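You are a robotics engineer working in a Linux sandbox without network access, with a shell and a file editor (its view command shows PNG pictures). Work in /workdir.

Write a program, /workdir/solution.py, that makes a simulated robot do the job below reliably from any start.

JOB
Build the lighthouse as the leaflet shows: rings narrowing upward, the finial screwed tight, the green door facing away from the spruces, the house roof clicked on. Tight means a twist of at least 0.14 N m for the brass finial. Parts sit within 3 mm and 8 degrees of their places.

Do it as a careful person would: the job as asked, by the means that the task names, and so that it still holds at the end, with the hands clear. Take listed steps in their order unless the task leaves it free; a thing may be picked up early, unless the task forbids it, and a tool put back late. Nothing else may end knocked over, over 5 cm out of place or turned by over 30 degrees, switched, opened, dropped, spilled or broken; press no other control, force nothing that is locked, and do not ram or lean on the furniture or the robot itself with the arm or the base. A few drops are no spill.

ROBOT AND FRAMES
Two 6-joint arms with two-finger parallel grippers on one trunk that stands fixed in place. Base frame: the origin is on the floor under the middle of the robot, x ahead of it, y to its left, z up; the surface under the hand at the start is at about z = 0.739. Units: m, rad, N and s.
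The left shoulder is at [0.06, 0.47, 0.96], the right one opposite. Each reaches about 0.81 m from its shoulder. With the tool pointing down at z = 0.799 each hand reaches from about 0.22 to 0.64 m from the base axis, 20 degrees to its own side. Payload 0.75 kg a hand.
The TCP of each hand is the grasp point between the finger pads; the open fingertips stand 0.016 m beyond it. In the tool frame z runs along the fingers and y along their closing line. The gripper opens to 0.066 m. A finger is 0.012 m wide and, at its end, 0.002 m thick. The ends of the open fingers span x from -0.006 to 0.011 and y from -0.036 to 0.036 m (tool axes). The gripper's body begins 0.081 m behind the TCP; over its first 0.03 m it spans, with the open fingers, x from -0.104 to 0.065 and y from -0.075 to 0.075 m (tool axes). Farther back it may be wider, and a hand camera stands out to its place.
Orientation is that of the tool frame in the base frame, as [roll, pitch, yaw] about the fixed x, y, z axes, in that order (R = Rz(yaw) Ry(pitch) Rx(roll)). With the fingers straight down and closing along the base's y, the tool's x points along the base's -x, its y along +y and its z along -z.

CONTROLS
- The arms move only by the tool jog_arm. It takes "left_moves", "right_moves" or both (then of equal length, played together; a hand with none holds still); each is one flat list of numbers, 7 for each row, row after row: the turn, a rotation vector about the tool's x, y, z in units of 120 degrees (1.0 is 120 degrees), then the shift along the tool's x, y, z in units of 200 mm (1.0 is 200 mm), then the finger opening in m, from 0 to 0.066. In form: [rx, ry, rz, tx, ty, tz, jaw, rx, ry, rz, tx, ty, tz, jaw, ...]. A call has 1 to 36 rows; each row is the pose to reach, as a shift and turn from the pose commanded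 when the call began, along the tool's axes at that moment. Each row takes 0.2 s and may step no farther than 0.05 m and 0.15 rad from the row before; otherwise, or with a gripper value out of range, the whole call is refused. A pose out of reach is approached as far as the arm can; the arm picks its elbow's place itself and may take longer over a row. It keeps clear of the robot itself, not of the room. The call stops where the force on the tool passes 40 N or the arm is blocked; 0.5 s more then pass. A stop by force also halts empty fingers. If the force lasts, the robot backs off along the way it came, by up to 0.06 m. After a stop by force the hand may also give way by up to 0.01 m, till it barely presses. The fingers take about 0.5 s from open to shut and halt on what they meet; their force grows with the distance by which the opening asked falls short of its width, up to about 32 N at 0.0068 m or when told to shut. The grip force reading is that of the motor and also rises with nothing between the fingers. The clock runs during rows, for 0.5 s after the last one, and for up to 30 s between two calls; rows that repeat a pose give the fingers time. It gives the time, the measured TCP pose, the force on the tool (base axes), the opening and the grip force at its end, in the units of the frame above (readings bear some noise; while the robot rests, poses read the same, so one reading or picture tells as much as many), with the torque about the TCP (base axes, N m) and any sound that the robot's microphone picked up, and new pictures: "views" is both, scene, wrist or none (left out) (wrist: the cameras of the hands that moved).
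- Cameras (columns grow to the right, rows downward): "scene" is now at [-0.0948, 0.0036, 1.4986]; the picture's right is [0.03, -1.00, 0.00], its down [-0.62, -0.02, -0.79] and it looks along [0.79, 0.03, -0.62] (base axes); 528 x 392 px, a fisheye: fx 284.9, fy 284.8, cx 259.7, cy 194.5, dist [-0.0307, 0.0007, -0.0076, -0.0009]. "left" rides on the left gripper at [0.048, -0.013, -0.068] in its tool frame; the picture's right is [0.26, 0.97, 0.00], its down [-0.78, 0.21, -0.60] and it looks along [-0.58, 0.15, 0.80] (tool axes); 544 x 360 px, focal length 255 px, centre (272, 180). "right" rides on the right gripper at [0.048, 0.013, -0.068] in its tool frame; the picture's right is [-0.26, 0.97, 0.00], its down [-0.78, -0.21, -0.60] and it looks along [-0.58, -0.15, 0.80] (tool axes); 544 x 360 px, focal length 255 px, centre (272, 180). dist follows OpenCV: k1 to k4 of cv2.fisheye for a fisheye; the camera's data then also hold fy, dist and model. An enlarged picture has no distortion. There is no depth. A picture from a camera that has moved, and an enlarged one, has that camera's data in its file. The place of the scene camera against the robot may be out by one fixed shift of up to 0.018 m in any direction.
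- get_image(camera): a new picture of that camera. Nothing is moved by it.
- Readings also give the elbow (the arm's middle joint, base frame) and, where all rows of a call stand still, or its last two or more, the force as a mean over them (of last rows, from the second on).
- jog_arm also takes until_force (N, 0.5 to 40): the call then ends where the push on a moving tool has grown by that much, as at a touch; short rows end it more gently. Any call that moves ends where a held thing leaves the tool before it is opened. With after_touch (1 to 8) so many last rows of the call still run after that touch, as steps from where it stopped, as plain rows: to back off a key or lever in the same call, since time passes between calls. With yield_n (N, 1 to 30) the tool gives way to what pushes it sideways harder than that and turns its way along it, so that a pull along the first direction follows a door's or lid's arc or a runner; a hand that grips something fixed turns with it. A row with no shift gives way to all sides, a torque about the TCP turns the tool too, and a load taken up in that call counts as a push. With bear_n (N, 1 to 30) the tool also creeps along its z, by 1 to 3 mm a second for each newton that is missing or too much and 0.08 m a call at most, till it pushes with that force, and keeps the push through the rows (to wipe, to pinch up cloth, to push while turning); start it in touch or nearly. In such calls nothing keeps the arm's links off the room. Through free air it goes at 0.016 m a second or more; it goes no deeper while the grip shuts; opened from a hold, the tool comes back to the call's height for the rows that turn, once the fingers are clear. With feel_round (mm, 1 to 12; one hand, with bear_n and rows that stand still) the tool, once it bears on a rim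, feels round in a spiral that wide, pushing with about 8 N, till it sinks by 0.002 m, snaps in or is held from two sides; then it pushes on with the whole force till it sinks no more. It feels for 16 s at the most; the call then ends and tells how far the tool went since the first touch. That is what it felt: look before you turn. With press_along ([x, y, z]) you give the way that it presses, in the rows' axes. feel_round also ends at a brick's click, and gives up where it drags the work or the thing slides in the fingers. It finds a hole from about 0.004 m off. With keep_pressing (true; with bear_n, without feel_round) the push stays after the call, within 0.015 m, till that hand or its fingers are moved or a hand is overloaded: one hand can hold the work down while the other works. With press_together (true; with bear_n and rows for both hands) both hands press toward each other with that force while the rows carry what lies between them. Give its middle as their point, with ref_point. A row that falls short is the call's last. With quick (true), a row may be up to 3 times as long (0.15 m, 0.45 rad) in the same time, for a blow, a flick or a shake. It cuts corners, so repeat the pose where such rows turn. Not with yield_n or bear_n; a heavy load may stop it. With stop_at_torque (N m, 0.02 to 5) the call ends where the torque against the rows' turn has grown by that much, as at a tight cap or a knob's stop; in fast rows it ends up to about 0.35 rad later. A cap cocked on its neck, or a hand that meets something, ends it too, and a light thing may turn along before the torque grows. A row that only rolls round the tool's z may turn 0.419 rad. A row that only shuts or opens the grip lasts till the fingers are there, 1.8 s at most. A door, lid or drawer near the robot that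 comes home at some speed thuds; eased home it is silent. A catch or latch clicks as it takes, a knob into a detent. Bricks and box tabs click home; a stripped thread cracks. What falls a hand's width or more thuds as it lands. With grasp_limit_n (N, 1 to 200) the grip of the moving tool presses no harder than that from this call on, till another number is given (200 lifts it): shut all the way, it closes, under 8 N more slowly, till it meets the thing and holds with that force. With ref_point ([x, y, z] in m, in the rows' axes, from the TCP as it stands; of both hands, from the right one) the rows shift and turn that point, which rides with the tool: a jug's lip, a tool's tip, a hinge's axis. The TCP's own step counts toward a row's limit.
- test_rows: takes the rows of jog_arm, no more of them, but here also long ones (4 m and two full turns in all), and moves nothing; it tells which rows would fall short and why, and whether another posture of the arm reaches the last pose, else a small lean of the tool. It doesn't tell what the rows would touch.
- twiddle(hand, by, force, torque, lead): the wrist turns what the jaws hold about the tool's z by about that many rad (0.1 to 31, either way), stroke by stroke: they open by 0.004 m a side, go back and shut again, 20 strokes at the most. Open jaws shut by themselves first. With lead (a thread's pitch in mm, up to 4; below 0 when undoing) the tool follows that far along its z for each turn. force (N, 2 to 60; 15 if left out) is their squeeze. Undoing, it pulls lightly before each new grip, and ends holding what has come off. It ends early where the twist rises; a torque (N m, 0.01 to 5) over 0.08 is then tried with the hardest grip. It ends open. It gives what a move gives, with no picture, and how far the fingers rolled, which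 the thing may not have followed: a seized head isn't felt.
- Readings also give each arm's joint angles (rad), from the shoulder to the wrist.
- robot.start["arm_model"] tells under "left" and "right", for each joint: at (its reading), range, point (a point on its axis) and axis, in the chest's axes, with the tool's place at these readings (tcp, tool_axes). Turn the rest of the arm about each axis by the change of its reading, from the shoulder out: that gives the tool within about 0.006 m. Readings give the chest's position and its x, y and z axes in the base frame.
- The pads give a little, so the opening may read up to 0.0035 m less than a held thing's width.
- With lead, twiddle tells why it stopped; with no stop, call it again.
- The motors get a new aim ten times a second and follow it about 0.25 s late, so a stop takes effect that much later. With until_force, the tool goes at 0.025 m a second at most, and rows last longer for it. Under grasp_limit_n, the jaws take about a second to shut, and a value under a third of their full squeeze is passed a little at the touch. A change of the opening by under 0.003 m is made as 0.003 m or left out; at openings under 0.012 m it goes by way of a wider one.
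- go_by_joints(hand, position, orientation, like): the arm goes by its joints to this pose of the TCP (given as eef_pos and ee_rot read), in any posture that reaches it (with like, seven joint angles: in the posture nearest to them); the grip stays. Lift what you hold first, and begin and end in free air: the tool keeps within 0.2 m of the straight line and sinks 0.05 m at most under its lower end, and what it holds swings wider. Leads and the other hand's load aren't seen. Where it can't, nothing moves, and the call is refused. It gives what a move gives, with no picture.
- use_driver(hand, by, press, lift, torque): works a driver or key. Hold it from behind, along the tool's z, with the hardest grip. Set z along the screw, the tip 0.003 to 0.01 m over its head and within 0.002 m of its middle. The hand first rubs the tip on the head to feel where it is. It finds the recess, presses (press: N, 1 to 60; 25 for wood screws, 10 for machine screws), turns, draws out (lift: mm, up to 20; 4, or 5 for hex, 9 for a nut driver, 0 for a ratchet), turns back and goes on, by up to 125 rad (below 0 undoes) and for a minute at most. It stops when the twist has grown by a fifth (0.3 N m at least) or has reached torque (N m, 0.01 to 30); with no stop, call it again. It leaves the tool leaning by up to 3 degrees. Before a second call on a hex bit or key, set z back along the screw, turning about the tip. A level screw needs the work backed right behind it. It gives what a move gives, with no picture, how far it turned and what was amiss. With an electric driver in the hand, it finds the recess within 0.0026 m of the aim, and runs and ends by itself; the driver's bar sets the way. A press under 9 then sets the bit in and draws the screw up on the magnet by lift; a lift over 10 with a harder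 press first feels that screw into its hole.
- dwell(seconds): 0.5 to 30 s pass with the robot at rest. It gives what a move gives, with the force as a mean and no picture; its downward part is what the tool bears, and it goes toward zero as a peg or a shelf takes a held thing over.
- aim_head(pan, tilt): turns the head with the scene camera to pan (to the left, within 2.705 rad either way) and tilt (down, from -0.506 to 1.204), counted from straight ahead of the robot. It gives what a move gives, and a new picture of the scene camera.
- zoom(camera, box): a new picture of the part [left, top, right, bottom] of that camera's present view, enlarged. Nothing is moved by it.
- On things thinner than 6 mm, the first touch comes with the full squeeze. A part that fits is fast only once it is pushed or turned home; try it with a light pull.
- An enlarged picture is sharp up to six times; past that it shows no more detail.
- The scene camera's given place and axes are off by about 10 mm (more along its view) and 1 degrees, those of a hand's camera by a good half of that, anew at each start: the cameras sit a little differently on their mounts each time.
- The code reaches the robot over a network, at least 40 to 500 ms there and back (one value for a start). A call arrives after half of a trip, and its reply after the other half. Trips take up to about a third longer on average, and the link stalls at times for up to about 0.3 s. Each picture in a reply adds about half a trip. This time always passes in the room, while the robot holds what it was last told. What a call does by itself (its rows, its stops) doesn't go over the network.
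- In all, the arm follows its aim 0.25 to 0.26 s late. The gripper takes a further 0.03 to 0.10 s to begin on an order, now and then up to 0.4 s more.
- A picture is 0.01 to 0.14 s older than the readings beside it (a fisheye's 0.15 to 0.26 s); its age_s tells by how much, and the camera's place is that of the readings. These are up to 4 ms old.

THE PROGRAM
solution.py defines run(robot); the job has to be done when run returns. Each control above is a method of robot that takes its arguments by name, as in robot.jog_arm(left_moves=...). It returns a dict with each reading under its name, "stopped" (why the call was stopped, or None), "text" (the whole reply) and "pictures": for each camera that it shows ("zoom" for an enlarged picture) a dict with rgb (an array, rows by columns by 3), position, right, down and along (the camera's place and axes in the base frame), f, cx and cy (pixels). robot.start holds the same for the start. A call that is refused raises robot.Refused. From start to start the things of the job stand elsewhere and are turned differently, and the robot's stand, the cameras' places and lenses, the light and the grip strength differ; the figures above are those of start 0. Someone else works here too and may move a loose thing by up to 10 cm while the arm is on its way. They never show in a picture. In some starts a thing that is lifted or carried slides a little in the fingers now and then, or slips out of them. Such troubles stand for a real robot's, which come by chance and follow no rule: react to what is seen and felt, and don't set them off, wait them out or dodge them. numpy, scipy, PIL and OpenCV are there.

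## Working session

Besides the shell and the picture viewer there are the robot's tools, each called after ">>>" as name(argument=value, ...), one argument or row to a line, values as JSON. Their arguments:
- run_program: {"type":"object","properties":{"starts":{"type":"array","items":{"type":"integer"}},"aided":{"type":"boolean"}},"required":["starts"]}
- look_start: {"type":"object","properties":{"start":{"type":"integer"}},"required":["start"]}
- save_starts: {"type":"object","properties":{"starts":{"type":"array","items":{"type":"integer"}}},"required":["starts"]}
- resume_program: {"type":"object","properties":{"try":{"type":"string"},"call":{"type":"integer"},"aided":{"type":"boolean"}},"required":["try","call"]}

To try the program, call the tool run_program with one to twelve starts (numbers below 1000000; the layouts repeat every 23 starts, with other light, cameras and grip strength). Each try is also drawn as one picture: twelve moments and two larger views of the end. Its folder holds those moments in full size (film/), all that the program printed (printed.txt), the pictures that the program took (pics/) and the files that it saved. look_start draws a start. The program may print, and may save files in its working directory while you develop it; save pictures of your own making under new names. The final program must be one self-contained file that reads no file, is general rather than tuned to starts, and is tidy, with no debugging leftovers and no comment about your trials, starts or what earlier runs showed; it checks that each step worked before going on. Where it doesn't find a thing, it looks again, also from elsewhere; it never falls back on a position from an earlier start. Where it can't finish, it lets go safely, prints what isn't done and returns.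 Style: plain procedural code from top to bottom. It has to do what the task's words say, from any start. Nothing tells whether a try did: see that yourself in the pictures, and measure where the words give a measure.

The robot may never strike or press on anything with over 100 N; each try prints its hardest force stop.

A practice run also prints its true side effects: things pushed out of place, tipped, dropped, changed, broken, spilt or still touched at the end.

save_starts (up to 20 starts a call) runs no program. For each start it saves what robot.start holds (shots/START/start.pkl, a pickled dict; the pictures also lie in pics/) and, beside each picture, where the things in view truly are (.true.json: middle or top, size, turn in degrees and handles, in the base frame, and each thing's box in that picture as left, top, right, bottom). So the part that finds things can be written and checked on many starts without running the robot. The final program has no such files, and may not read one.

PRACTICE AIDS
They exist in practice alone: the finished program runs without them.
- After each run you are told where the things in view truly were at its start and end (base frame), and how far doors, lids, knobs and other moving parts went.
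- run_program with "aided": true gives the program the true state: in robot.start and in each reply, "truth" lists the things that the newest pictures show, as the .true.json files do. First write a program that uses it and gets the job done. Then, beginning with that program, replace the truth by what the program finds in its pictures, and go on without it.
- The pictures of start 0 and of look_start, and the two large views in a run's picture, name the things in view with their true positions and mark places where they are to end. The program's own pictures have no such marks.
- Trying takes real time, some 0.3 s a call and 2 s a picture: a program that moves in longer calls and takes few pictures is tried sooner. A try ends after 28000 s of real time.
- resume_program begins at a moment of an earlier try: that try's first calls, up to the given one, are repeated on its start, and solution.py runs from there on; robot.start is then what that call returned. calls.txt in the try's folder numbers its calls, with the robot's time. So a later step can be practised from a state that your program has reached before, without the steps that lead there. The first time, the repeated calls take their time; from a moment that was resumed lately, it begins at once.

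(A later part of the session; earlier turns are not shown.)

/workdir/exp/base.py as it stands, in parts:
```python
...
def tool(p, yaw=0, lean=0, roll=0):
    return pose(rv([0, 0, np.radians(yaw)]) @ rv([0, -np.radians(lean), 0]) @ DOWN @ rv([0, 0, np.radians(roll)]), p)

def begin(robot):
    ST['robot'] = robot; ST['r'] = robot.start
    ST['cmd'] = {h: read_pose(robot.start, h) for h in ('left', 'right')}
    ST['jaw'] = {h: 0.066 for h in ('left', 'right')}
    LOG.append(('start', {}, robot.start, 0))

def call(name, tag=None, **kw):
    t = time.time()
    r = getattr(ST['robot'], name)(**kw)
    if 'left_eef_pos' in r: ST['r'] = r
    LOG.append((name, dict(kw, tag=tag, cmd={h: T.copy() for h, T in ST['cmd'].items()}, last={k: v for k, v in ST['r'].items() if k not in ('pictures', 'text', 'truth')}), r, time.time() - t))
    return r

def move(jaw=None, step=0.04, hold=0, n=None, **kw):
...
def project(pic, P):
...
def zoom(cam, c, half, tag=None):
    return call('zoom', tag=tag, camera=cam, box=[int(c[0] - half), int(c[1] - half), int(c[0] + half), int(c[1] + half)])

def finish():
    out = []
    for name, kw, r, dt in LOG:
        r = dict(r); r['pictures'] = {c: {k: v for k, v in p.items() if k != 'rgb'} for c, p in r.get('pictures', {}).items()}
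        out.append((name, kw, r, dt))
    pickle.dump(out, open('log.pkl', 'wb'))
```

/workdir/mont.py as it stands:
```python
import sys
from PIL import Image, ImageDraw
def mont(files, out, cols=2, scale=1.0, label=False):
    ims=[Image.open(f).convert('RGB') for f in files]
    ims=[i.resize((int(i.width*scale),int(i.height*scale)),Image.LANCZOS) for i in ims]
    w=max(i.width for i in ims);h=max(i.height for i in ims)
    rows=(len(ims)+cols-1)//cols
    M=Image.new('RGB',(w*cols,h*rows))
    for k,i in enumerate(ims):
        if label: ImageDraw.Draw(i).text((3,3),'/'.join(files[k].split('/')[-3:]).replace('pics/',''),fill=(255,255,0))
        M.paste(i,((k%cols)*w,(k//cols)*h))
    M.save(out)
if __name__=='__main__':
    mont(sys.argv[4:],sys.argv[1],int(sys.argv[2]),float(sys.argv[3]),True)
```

>>> run_program(
  starts=[0,1,2,6],
  aided=true,
)

```text
start 0: the program ran to its end; ended at 10 s after 12 calls; force stops 0; side effects: none; picture: runs/003_start0/film.png
truly, at the start (base frame, m): granite ledge middle [0.473, -0.054, 0.846], turned -55.0 degrees; tower plinth middle [0.434, 0.137, 0.757], turned -179.0 degrees; large red ring middle [0.559, 0.252, 0.766], turned -95.0 degrees; large white ring middle [0.437, 0.394, 0.758], turned -150.0 degrees; medium red ring middle [0.644, 0.14, 0.766], turned -137.0 degrees; medium white ring middle [0.447, 0.23, 0.766], turned 98.0 degrees; small red ring middle [0.68, 0.298, 0.766], turned 96.0 degrees; small white ring middle [0.52, 0.171, 0.766], turned -129.0 degrees; railed gallery middle [0.566, 0.331, 0.765], turned -95.0 degrees; amber lens middle [0.37, -0.293, 0.75], turned -71.0 degrees; lantern window middle [0.329, -0.409, 0.752], turned 48.0 degrees; lantern dome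 middle [0.677, 0.225, 0.765], turned 168.0 degrees; keeper house middle [0.485, -0.25, 0.773], turned -55.0 degrees; brick chimney middle [0.362, -0.356, 0.755], turned 102.0 degrees; oil shed middle [0.468, -0.388, 0.773], turned 170.0 degrees; toy spruce middle [0.608, -0.255, 0.779], turned -95.0 degrees
truly, at the end (base frame, m): granite ledge middle [0.473, -0.054, 0.846], turned -55.0 degrees; tower plinth middle [0.434, 0.137, 0.757], turned -179.0 degrees; large red ring middle [0.559, 0.252, 0.766], turned -95.0 degrees; large white ring middle [0.437, 0.394, 0.758], turned -150.0 degrees; medium red ring middle [0.644, 0.14, 0.766], turned -137.0 degrees; medium white ring middle [0.447, 0.23, 0.766], turned 98.0 degrees; small red ring middle [0.68, 0.298, 0.766], turned 96.0 degrees; small white ring middle [0.52, 0.171, 0.766], turned -129.0 degrees; railed gallery middle [0.566, 0.331, 0.765], turned -95.0 degrees; amber lens middle [0.37, -0.293, 0.75], turned -71.0 degrees; lantern window middle [0.329, -0.409, 0.752], turned 48.0 degrees; lantern dome middle [0.677, 0.225, 0.765], turned 168.0 degrees; keeper house middle [0.485, -0.25, 0.773], turned -55.0 degrees; oil shed middle [0.468, -0.388, 0.773], turned 170.0 degrees; toy spruce middle [0.608, -0.255, 0.779], turned -95.0 degrees; toy spruce middle [0.603, -0.311, 0.779], turned -95.0 degrees
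[('start', 0), ('jog_arm', 2.84), ('aim_head', 1.97), ('zoom', 0.96), ('zoom', 0.82), ('zoom', 0.88), ('zoom', 0.86), ('zoom', 0.8), ('zoom', 0.86), ('zoom', 0.93), ('zoom', 0.84), ('zoom', 0.88), ('zoom', 0.8)] 1799045959.4338696 1799045972.8728054

start 1: the program ran to its end; ended at 8 s after 12 calls; force stops 0; side effects: none; picture: runs/003_start1/film.png
truly, at the start (base frame, m): granite ledge middle [0.47, -0.033, 0.844], turned -170.0 degrees; tower plinth middle [0.463, 0.292, 0.759], turned 22.0 degrees; large red ring middle [0.561, 0.297, 0.763], turned 175.0 degrees; large white ring middle [0.4, 0.394, 0.763], turned 41.0 degrees; medium red ring middle [0.613, 0.159, 0.755], turned 167.0 degrees; medium white ring middle [0.379, 0.287, 0.756], turned -101.0 degrees; small red ring middle [0.567, 0.428, 0.755], turned 16.0 degrees; small white ring middle [0.501, 0.182, 0.763], turned -150.0 degrees; railed gallery middle [0.51, 0.372, 0.763], turned -87.0 degrees; amber lens middle [0.368, -0.304, 0.747], turned 19.0 degrees; lantern window middle [0.376, -0.356, 0.749], turned -31.0 degrees; lantern dome middle [0.632, 0.264, 0.763], turned -148.0 degrees; keeper house middle [0.556, -0.192, 0.77], turned -79.0 degrees; brick chimney middle [0.399, -0.404, 0.752], turned -21.0 degrees; oil shed middle [0.678, -0.26, 0.754], turned -21.0 degrees; toy spruce middle [0.63, -0.159, 0.771], turned -32.0 degrees
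truly, at the end (base frame, m): granite ledge middle [0.47, -0.033, 0.844], turned -170.0 degrees; tower plinth middle [0.463, 0.292, 0.759], turned 22.0 degrees; large red ring middle [0.561, 0.297, 0.763], turned 175.0 degrees; large white ring middle [0.4, 0.394, 0.763], turned 41.0 degrees; medium red ring middle [0.613, 0.159, 0.755], turned 167.0 degrees; medium white ring middle [0.379, 0.287, 0.756], turned -101.0 degrees; small red ring middle [0.567, 0.428, 0.755], turned 16.0 degrees; small white ring middle [0.501, 0.182, 0.763], turned -150.0 degrees; railed gallery middle [0.51, 0.372, 0.763], turned -87.0 degrees; amber lens middle [0.368, -0.304, 0.747], turned 19.0 degrees; lantern window middle [0.376, -0.356, 0.749], turned -31.0 degrees; lantern dome middle [0.632, 0.264, 0.763], turned -148.0 degrees; keeper house middle [0.556, -0.192, 0.77], turned -79.0 degrees; oil shed middle [0.678, -0.26, 0.754], turned -21.0 degrees; toy spruce middle [0.63, -0.159, 0.771], turned -32.0 degrees; toy spruce middle [0.469, -0.173, 0.771], turned -41.0 degrees
[('start', 0), ('jog_arm', 2.82), ('aim_head', 2.18), ('zoom', 0.81), ('zoom', 0.67), ('zoom', 0.67), ('zoom', 0.81), ('zoom', 0.72), ('zoom', 0.67), ('zoom', 0.69), ('zoom', 0.71), ('zoom', 0.67), ('zoom', 0.7)] 1799045965.369569 1799045977.4862077

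start 2: the program ran to its end; ended at 7 s after 12 calls; force stops 0; side effects: none; picture: runs/003_start2/film.png
truly, at the start (base frame, m): granite ledge middle [0.486, 0.019, 0.855], turned -69.0 degrees; tower plinth middle [0.452, 0.216, 0.768], turned -95.0 degrees; large red ring middle [0.546, 0.29, 0.772], turned -95.0 degrees; large white ring middle [0.468, 0.38, 0.772], turned -95.0 degrees; medium red ring middle [0.597, 0.22, 0.772], turned 169.0 degrees; medium white ring middle [0.46, 0.298, 0.772], turned -95.0 degrees; small red ring middle [0.649, 0.374, 0.772], turned -110.0 degrees; small white ring middle [0.538, 0.208, 0.772], turned -95.0 degrees; railed gallery middle [0.382, 0.33, 0.754], turned -23.0 degrees; amber lens middle [0.295, -0.302, 0.756], turned 52.0 degrees; lantern window middle [0.401, -0.337, 0.776], turned -104.0 degrees; lantern dome middle [0.667, 0.279, 0.772], turned -81.0 degrees; keeper house middle [0.469, -0.234, 0.78], turned 59.0 degrees; brick chimney middle [0.316, -0.353, 0.75], turned 79.0 degrees; oil shed middle [0.46, -0.474, 0.759], turned 153.0 degrees; toy spruce middle [0.609, -0.181, 0.781], turned 8.0 degrees
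truly, at the end (base frame, m): granite ledge middle [0.486, 0.019, 0.855], turned -69.0 degrees; tower plinth middle [0.452, 0.216, 0.768], turned -95.0 degrees; large red ring middle [0.546, 0.29, 0.772], turned -95.0 degrees; large white ring middle [0.468, 0.38, 0.772], turned -95.0 degrees; medium red ring middle [0.597, 0.22, 0.772], turned 169.0 degrees; medium white ring middle [0.46, 0.298, 0.772], turned -95.0 degrees; small red ring middle [0.649, 0.374, 0.772], turned -110.0 degrees; small white ring middle [0.538, 0.208, 0.772], turned -95.0 degrees; railed gallery middle [0.382, 0.33, 0.754], turned -23.0 degrees; amber lens middle [0.295, -0.302, 0.756], turned 52.0 degrees; lantern window middle [0.401, -0.337, 0.776], turned -104.0 degrees; lantern dome middle [0.667, 0.279, 0.772], turned -81.0 degrees; keeper house middle [0.469, -0.234, 0.78], turned 59.0 degrees; brick chimney middle [0.316, -0.353, 0.75], turned 79.0 degrees; oil shed middle [0.46, -0.474, 0.759], turned 153.0 degrees; toy spruce middle [0.609, -0.181, 0.781], turned 8.0 degrees
[('start', 0), ('jog_arm', 2.85), ('aim_head', 1.97), ('zoom', 0.71), ('zoom', 0.66), ('zoom', 0.67), ('zoom', 0.71), ('zoom', 0.69), ('zoom', 0.67), ('zoom', 0.65), ('zoom', 0.71), ('zoom', 0.67), ('zoom', 0.63)] 1799045978.8041742 1799045990.3902466

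start 6: the program ran to its end; ended at 13 s after 12 calls; force stops 0; side effects: none; picture: runs/003_start6/film.png
truly, at the start (base frame, m): granite ledge middle [0.503, -0.015, 0.86], turned 93.0 degrees; tower plinth middle [0.444, 0.196, 0.772], turned -89.0 degrees; large red ring middle [0.529, 0.281, 0.777], turned -89.0 degrees; large white ring middle [0.388, 0.424, 0.759], turned 5.0 degrees; medium red ring middle [0.638, 0.147, 0.77], turned -105.0 degrees; medium white ring middle [0.39, 0.278, 0.771], turned 116.0 degrees; small red ring middle [0.68, 0.361, 0.768], turned 98.0 degrees; small white ring middle [0.531, 0.198, 0.777], turned -89.0 degrees; railed gallery middle [0.527, 0.363, 0.776], turned -89.0 degrees; amber lens middle [0.381, -0.287, 0.76], turned -15.0 degrees; lantern window middle [0.387, -0.357, 0.762], turned 173.0 degrees; lantern dome middle [0.648, 0.292, 0.776], turned -151.0 degrees; keeper house middle [0.482, -0.287, 0.784], turned 42.0 degrees; brick chimney middle [0.453, -0.354, 0.783], turned -143.0 degrees; oil shed middle [0.621, -0.399, 0.784], turned 103.0 degrees; toy spruce middle [0.507, -0.173, 0.769], turned 155.0 degrees
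truly, at the end (base frame, m): granite ledge middle [0.503, -0.015, 0.86], turned 93.0 degrees; tower plinth middle [0.444, 0.196, 0.772], turned -89.0 degrees; large red ring middle [0.529, 0.281, 0.777], turned -89.0 degrees; large white ring middle [0.388, 0.424, 0.759], turned 5.0 degrees; medium red ring middle [0.638, 0.147, 0.77], turned -105.0 degrees; medium white ring middle [0.39, 0.278, 0.771], turned 116.0 degrees; small red ring middle [0.68, 0.361, 0.768], turned 98.0 degrees; small white ring middle [0.531, 0.198, 0.777], turned -89.0 degrees; railed gallery middle [0.527, 0.363, 0.776], turned -89.0 degrees; amber lens middle [0.381, -0.287, 0.76], turned -15.0 degrees; lantern window middle [0.387, -0.357, 0.762], turned 173.0 degrees; lantern dome middle [0.648, 0.292, 0.776], turned -151.0 degrees; keeper house middle [0.482, -0.287, 0.784], turned 42.0 degrees; oil shed middle [0.621, -0.399, 0.784], turned 103.0 degrees; toy spruce middle [0.507, -0.173, 0.769], turned 155.0 degrees; toy spruce middle [0.595, -0.174, 0.785], turned 84.0 degrees
[('start', 0), ('jog_arm', 3.34), ('aim_head', 2.23), ('zoom', 1.1), ('zoom', 1.1), ('zoom', 0.96), ('zoom', 0.94), ('zoom', 1.01), ('zoom', 0.94), ('zoom', 0.96), ('zoom', 0.98), ('zoom', 1.2), ('zoom', 1.06)] 1799045962.6081843 1799045978.4239552
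```

```bash
cd /workdir; ls runs runs/*6
```

```text
runs:
002_start0
003_start0
003_start1
003_start2
003_start6

runs/003_start6:
calls.txt
film
film.png
log.pkl
pics
printed.txt
solution.py
```

```bash
cd /workdir; for s in 0 1 2 6; do mkdir -p data/e1_$s; cp -r runs/003_start$s/pics runs/003_start$s/log.pkl data/e1_$s/; done; ls data/e1_0/pics | head -40 | tr '\n' ' '; python3 mont.py tmp/a.png 3 1 data/e1_2/pics/001_scene.png data/e1_2/pics/00[789]_zoom.png data/e1_2/pics/01[01]_zoom.png data/e1_6/pics/00[467]_zoom.png
```

```text
000_left.json 000_left.png 000_right.json 000_right.png 000_scene.json 000_scene.png 002_scene.json 002_scene.png 003_zoom.json 003_zoom.png 004_zoom.json 004_zoom.png 005_zoom.json 005_zoom.png 006_zoom.json 006_zoom.png 007_zoom.json 007_zoom.png 008_zoom.json 008_zoom.png 009_zoom.json 009_zoom.png 010_zoom.json 010_zoom.png 011_zoom.json 011_zoom.png 012_zoom.json 012_zoom.png Traceback (most recent call last):
  File "/workdir/mont.py", line 14, in <module>
    mont(sys.argv[4:],sys.argv[1],int(sys.argv[2]),float(sys.argv[3]),True)
    ~~~~^^^^^^^^^^^^^^^^^^^^^^^^^^^^^^^^^^^^^^^^^^^^^^^^^^^^^^^^^^^^^^^^^^^
  File "/workdir/mont.py", line 4, in mont
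    ims=[Image.open(f).convert('RGB') for f in files]
         ~~~~~~~~~~^^^
    fp = builtins.open(filename, "rb")
FileNotFoundError: [Errno 2] No such file or directory: 'data/e1_2/pics/001_scene.png'
```

View /workdir/tmp/a.png

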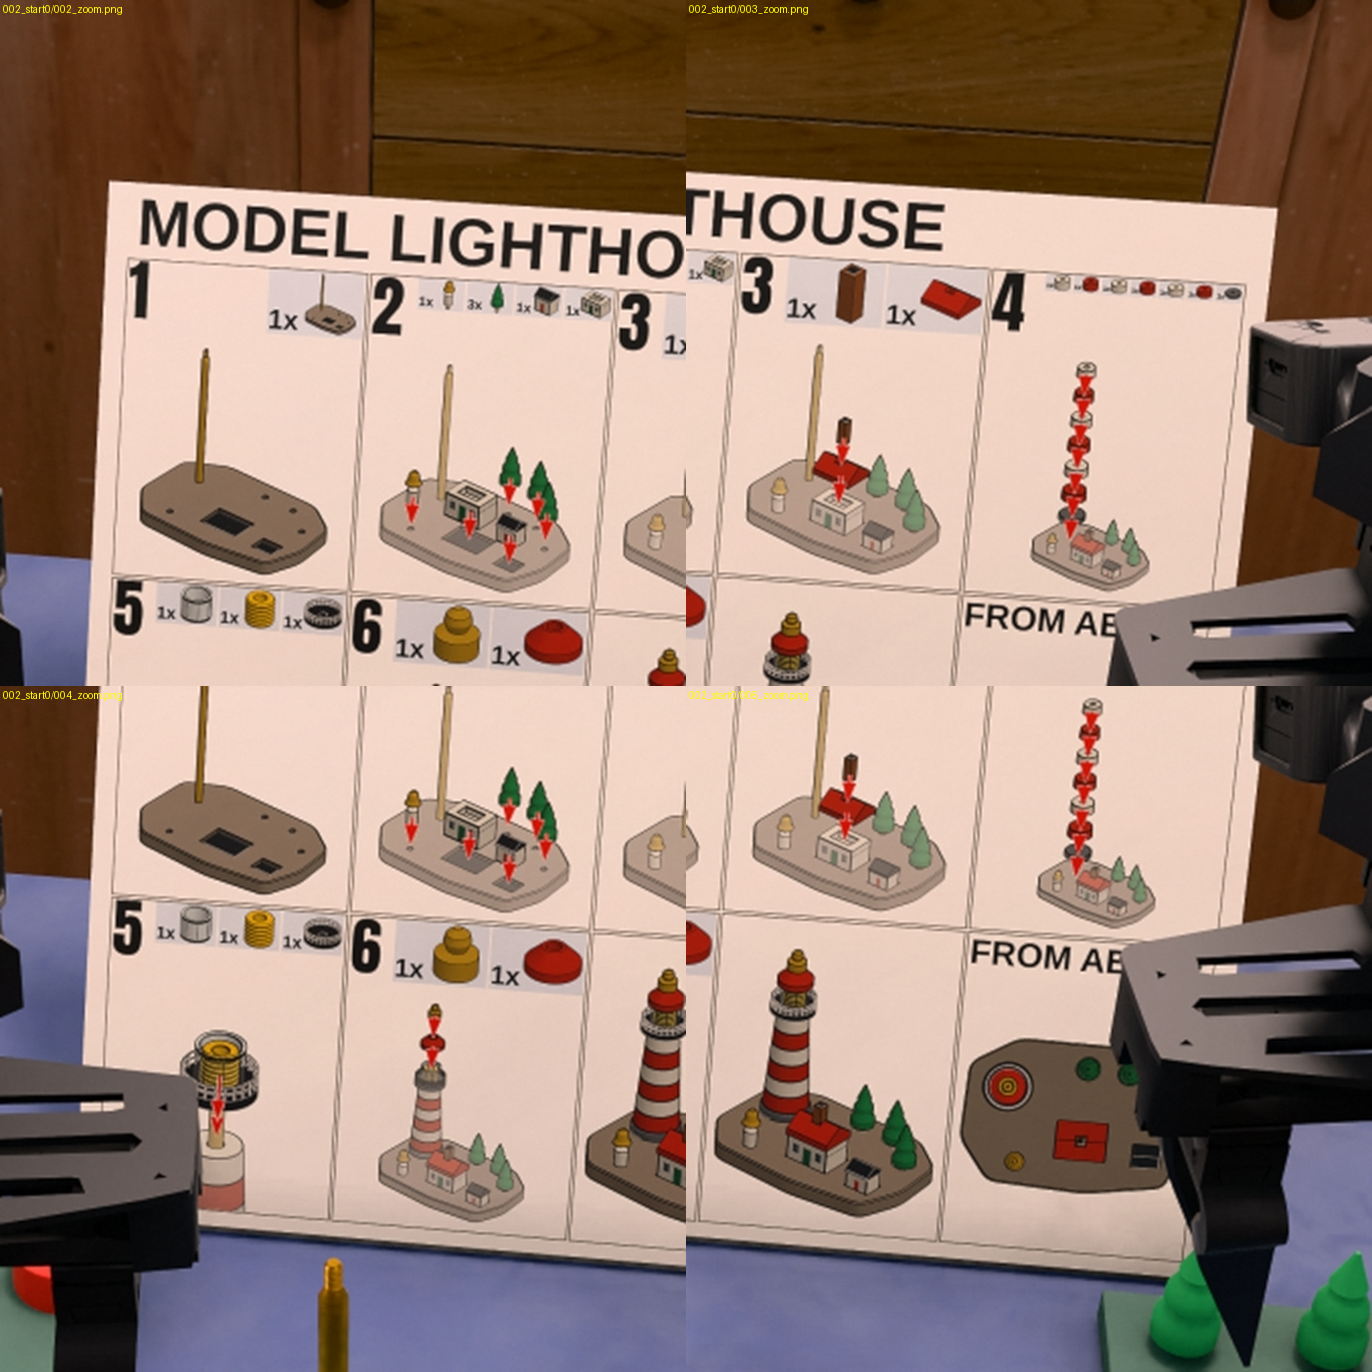

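```bash
cd /workdir; python3 mont.py tmp/a.png 3 1 data/e1_2/pics/002_scene.png data/e1_2/pics/00[89]_zoom.png data/e1_2/pics/01[012]_zoom.png data/e1_6/pics/00[579]_zoom.png; cat data/e1_2/pics/002_scene.json data/e1_2/pics/008_zoom.json
```

```text
{"position": [-0.111, -0.0001, 1.4741], "right": [-0.0009, -1.0, 0.0], "down": [-0.7837, 0.0007, -0.6212], "along": [0.6212, -0.0006, -0.7837], "f": 284.9, "cx": 259.7, "cy": 194.5, "fy": 284.8, "dist": [-0.0307, 0.0007, -0.0076, -0.0009], "model": "fisheye", "age_s": 0.172}{"position": [-0.111, -0.0001, 1.4741], "right": [-0.0008, -1.0, 0.0], "down": [-0.7836, 0.0006, -0.6212], "along": [0.6212, -0.0005, -0.7836], "f": 1629.4, "cx": -157.1, "cy": 179.5, "age_s": 0.171}
```

View /workdir/tmp/a.png

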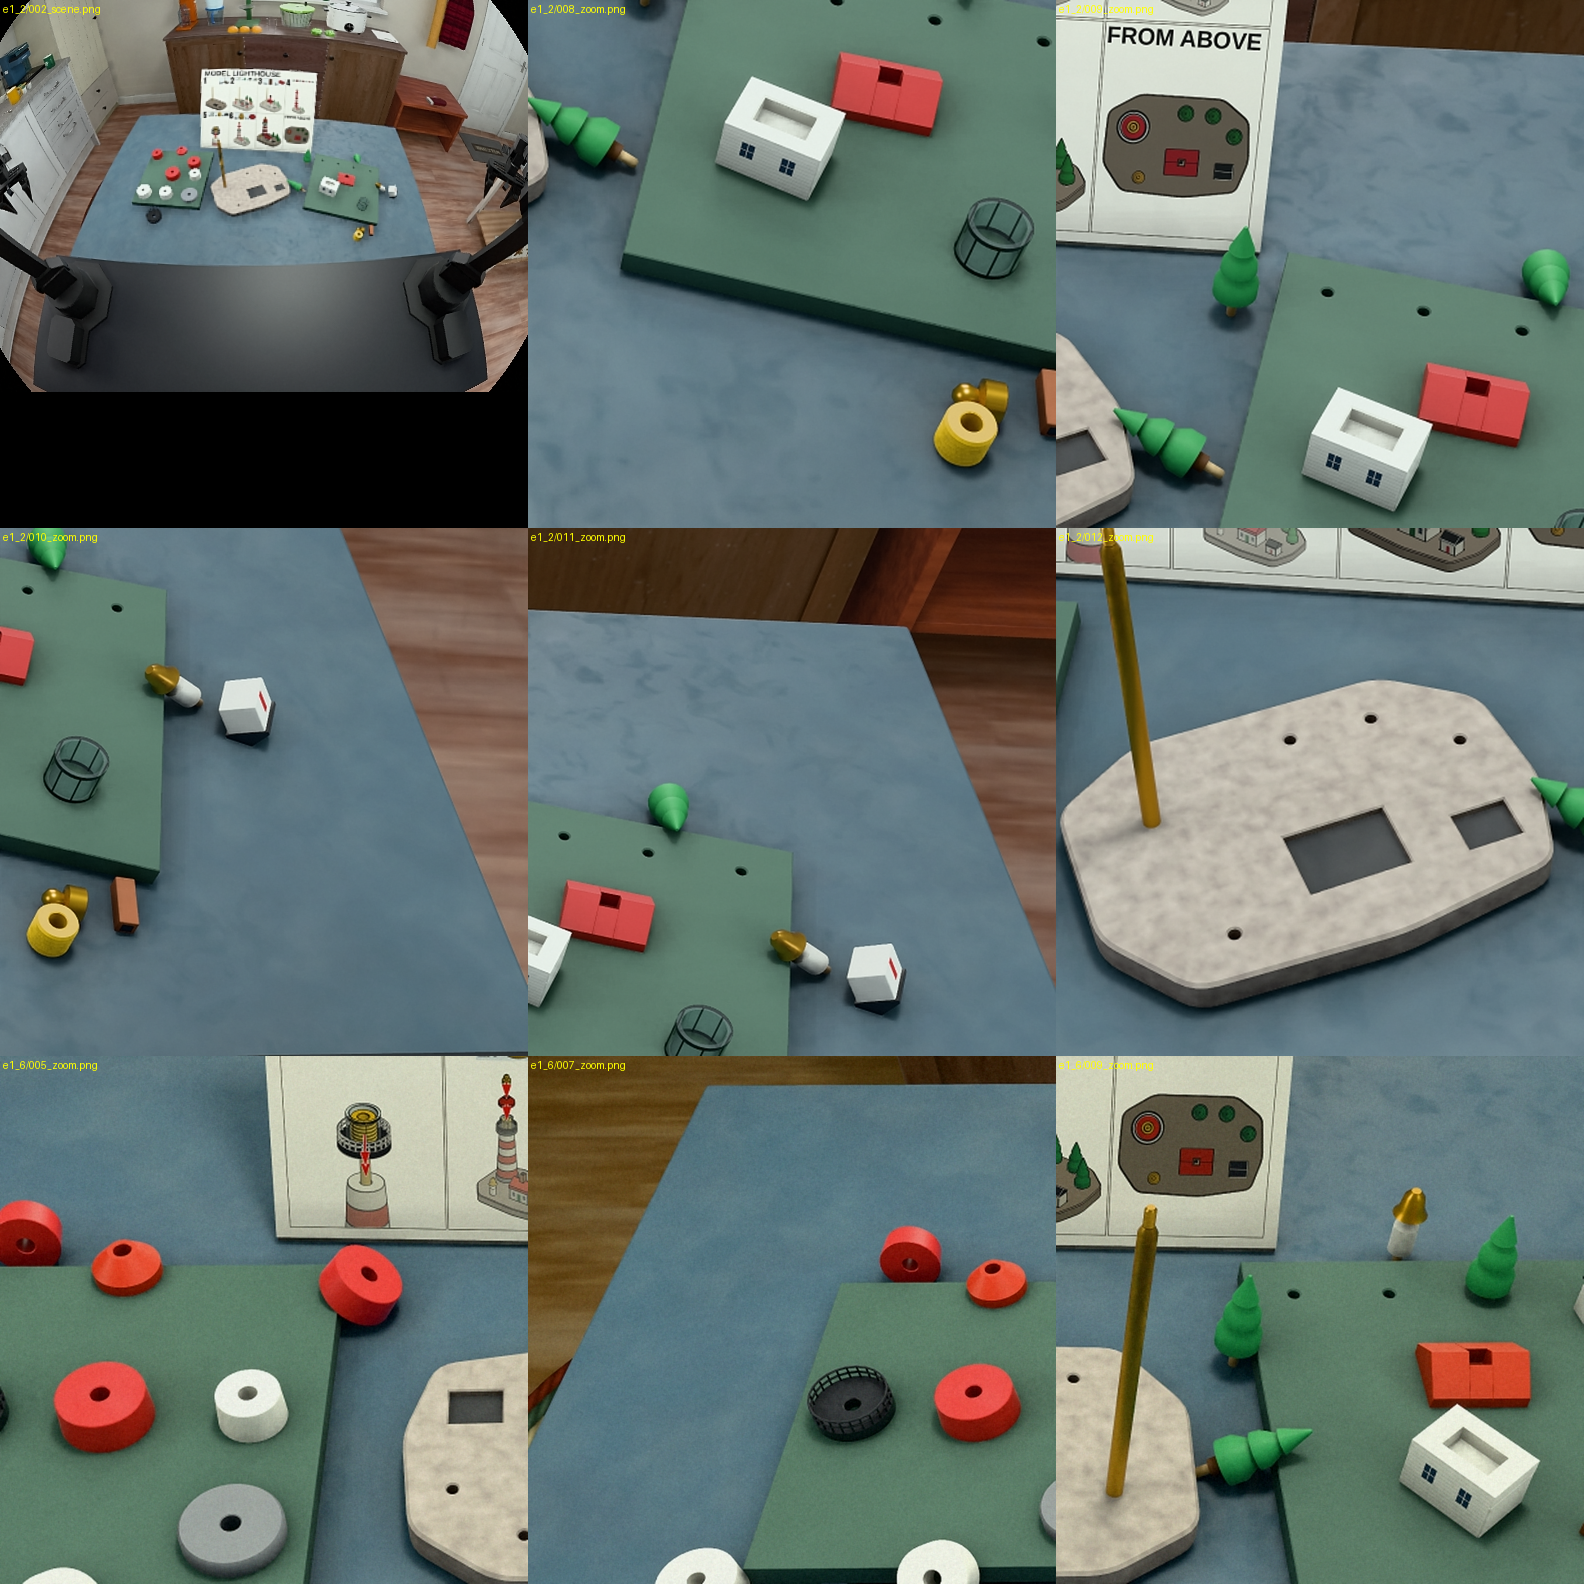

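```bash
cd /workdir; cat > exp/e2.py <<'EOF'

def run(robot):
    begin(robot)
    r = move(left=tool([0.25, 0.68, 1.0], 40), right=tool([0.25, -0.68, 1.0], -40), hold=2)
    r = call('aim_head', pan=0.0, tilt=0.9)
    call('dwell', seconds=1.0)
    sc = call('get_image', camera='scene')['pictures']['scene']
    for v in (-0.125, 0.10):
        for u in (-0.5, -0.25, 0, 0.25, 0.5) if v < 0 else (-0.625, -0.375, -0.125, 0.125, 0.375, 0.625):
            c = project(sc, sc['position'] + sc['along'] + u * sc['right'] + v * sc['down'])
            zoom('scene', c, 43 / (1 + u * u), 'survey')
    finish()
EOF
cat exp/base.py exp/e2.py > solution.py
cat > keep.sh <<'EOF'
#!/bin/bash
# keep.sh NAME : copy the latest run's data to data/NAME_start
n=$(ls runs | sort | tail -1 | cut -d_ -f1)
for d in runs/${n}_start*; do s=${d##*start}; mkdir -p data/$1_$s; cp -r $d/pics $d/*.pkl $d/printed.txt data/$1_$s/; done
EOF
chmod +x keep.sh
```

```text
(no output)
```

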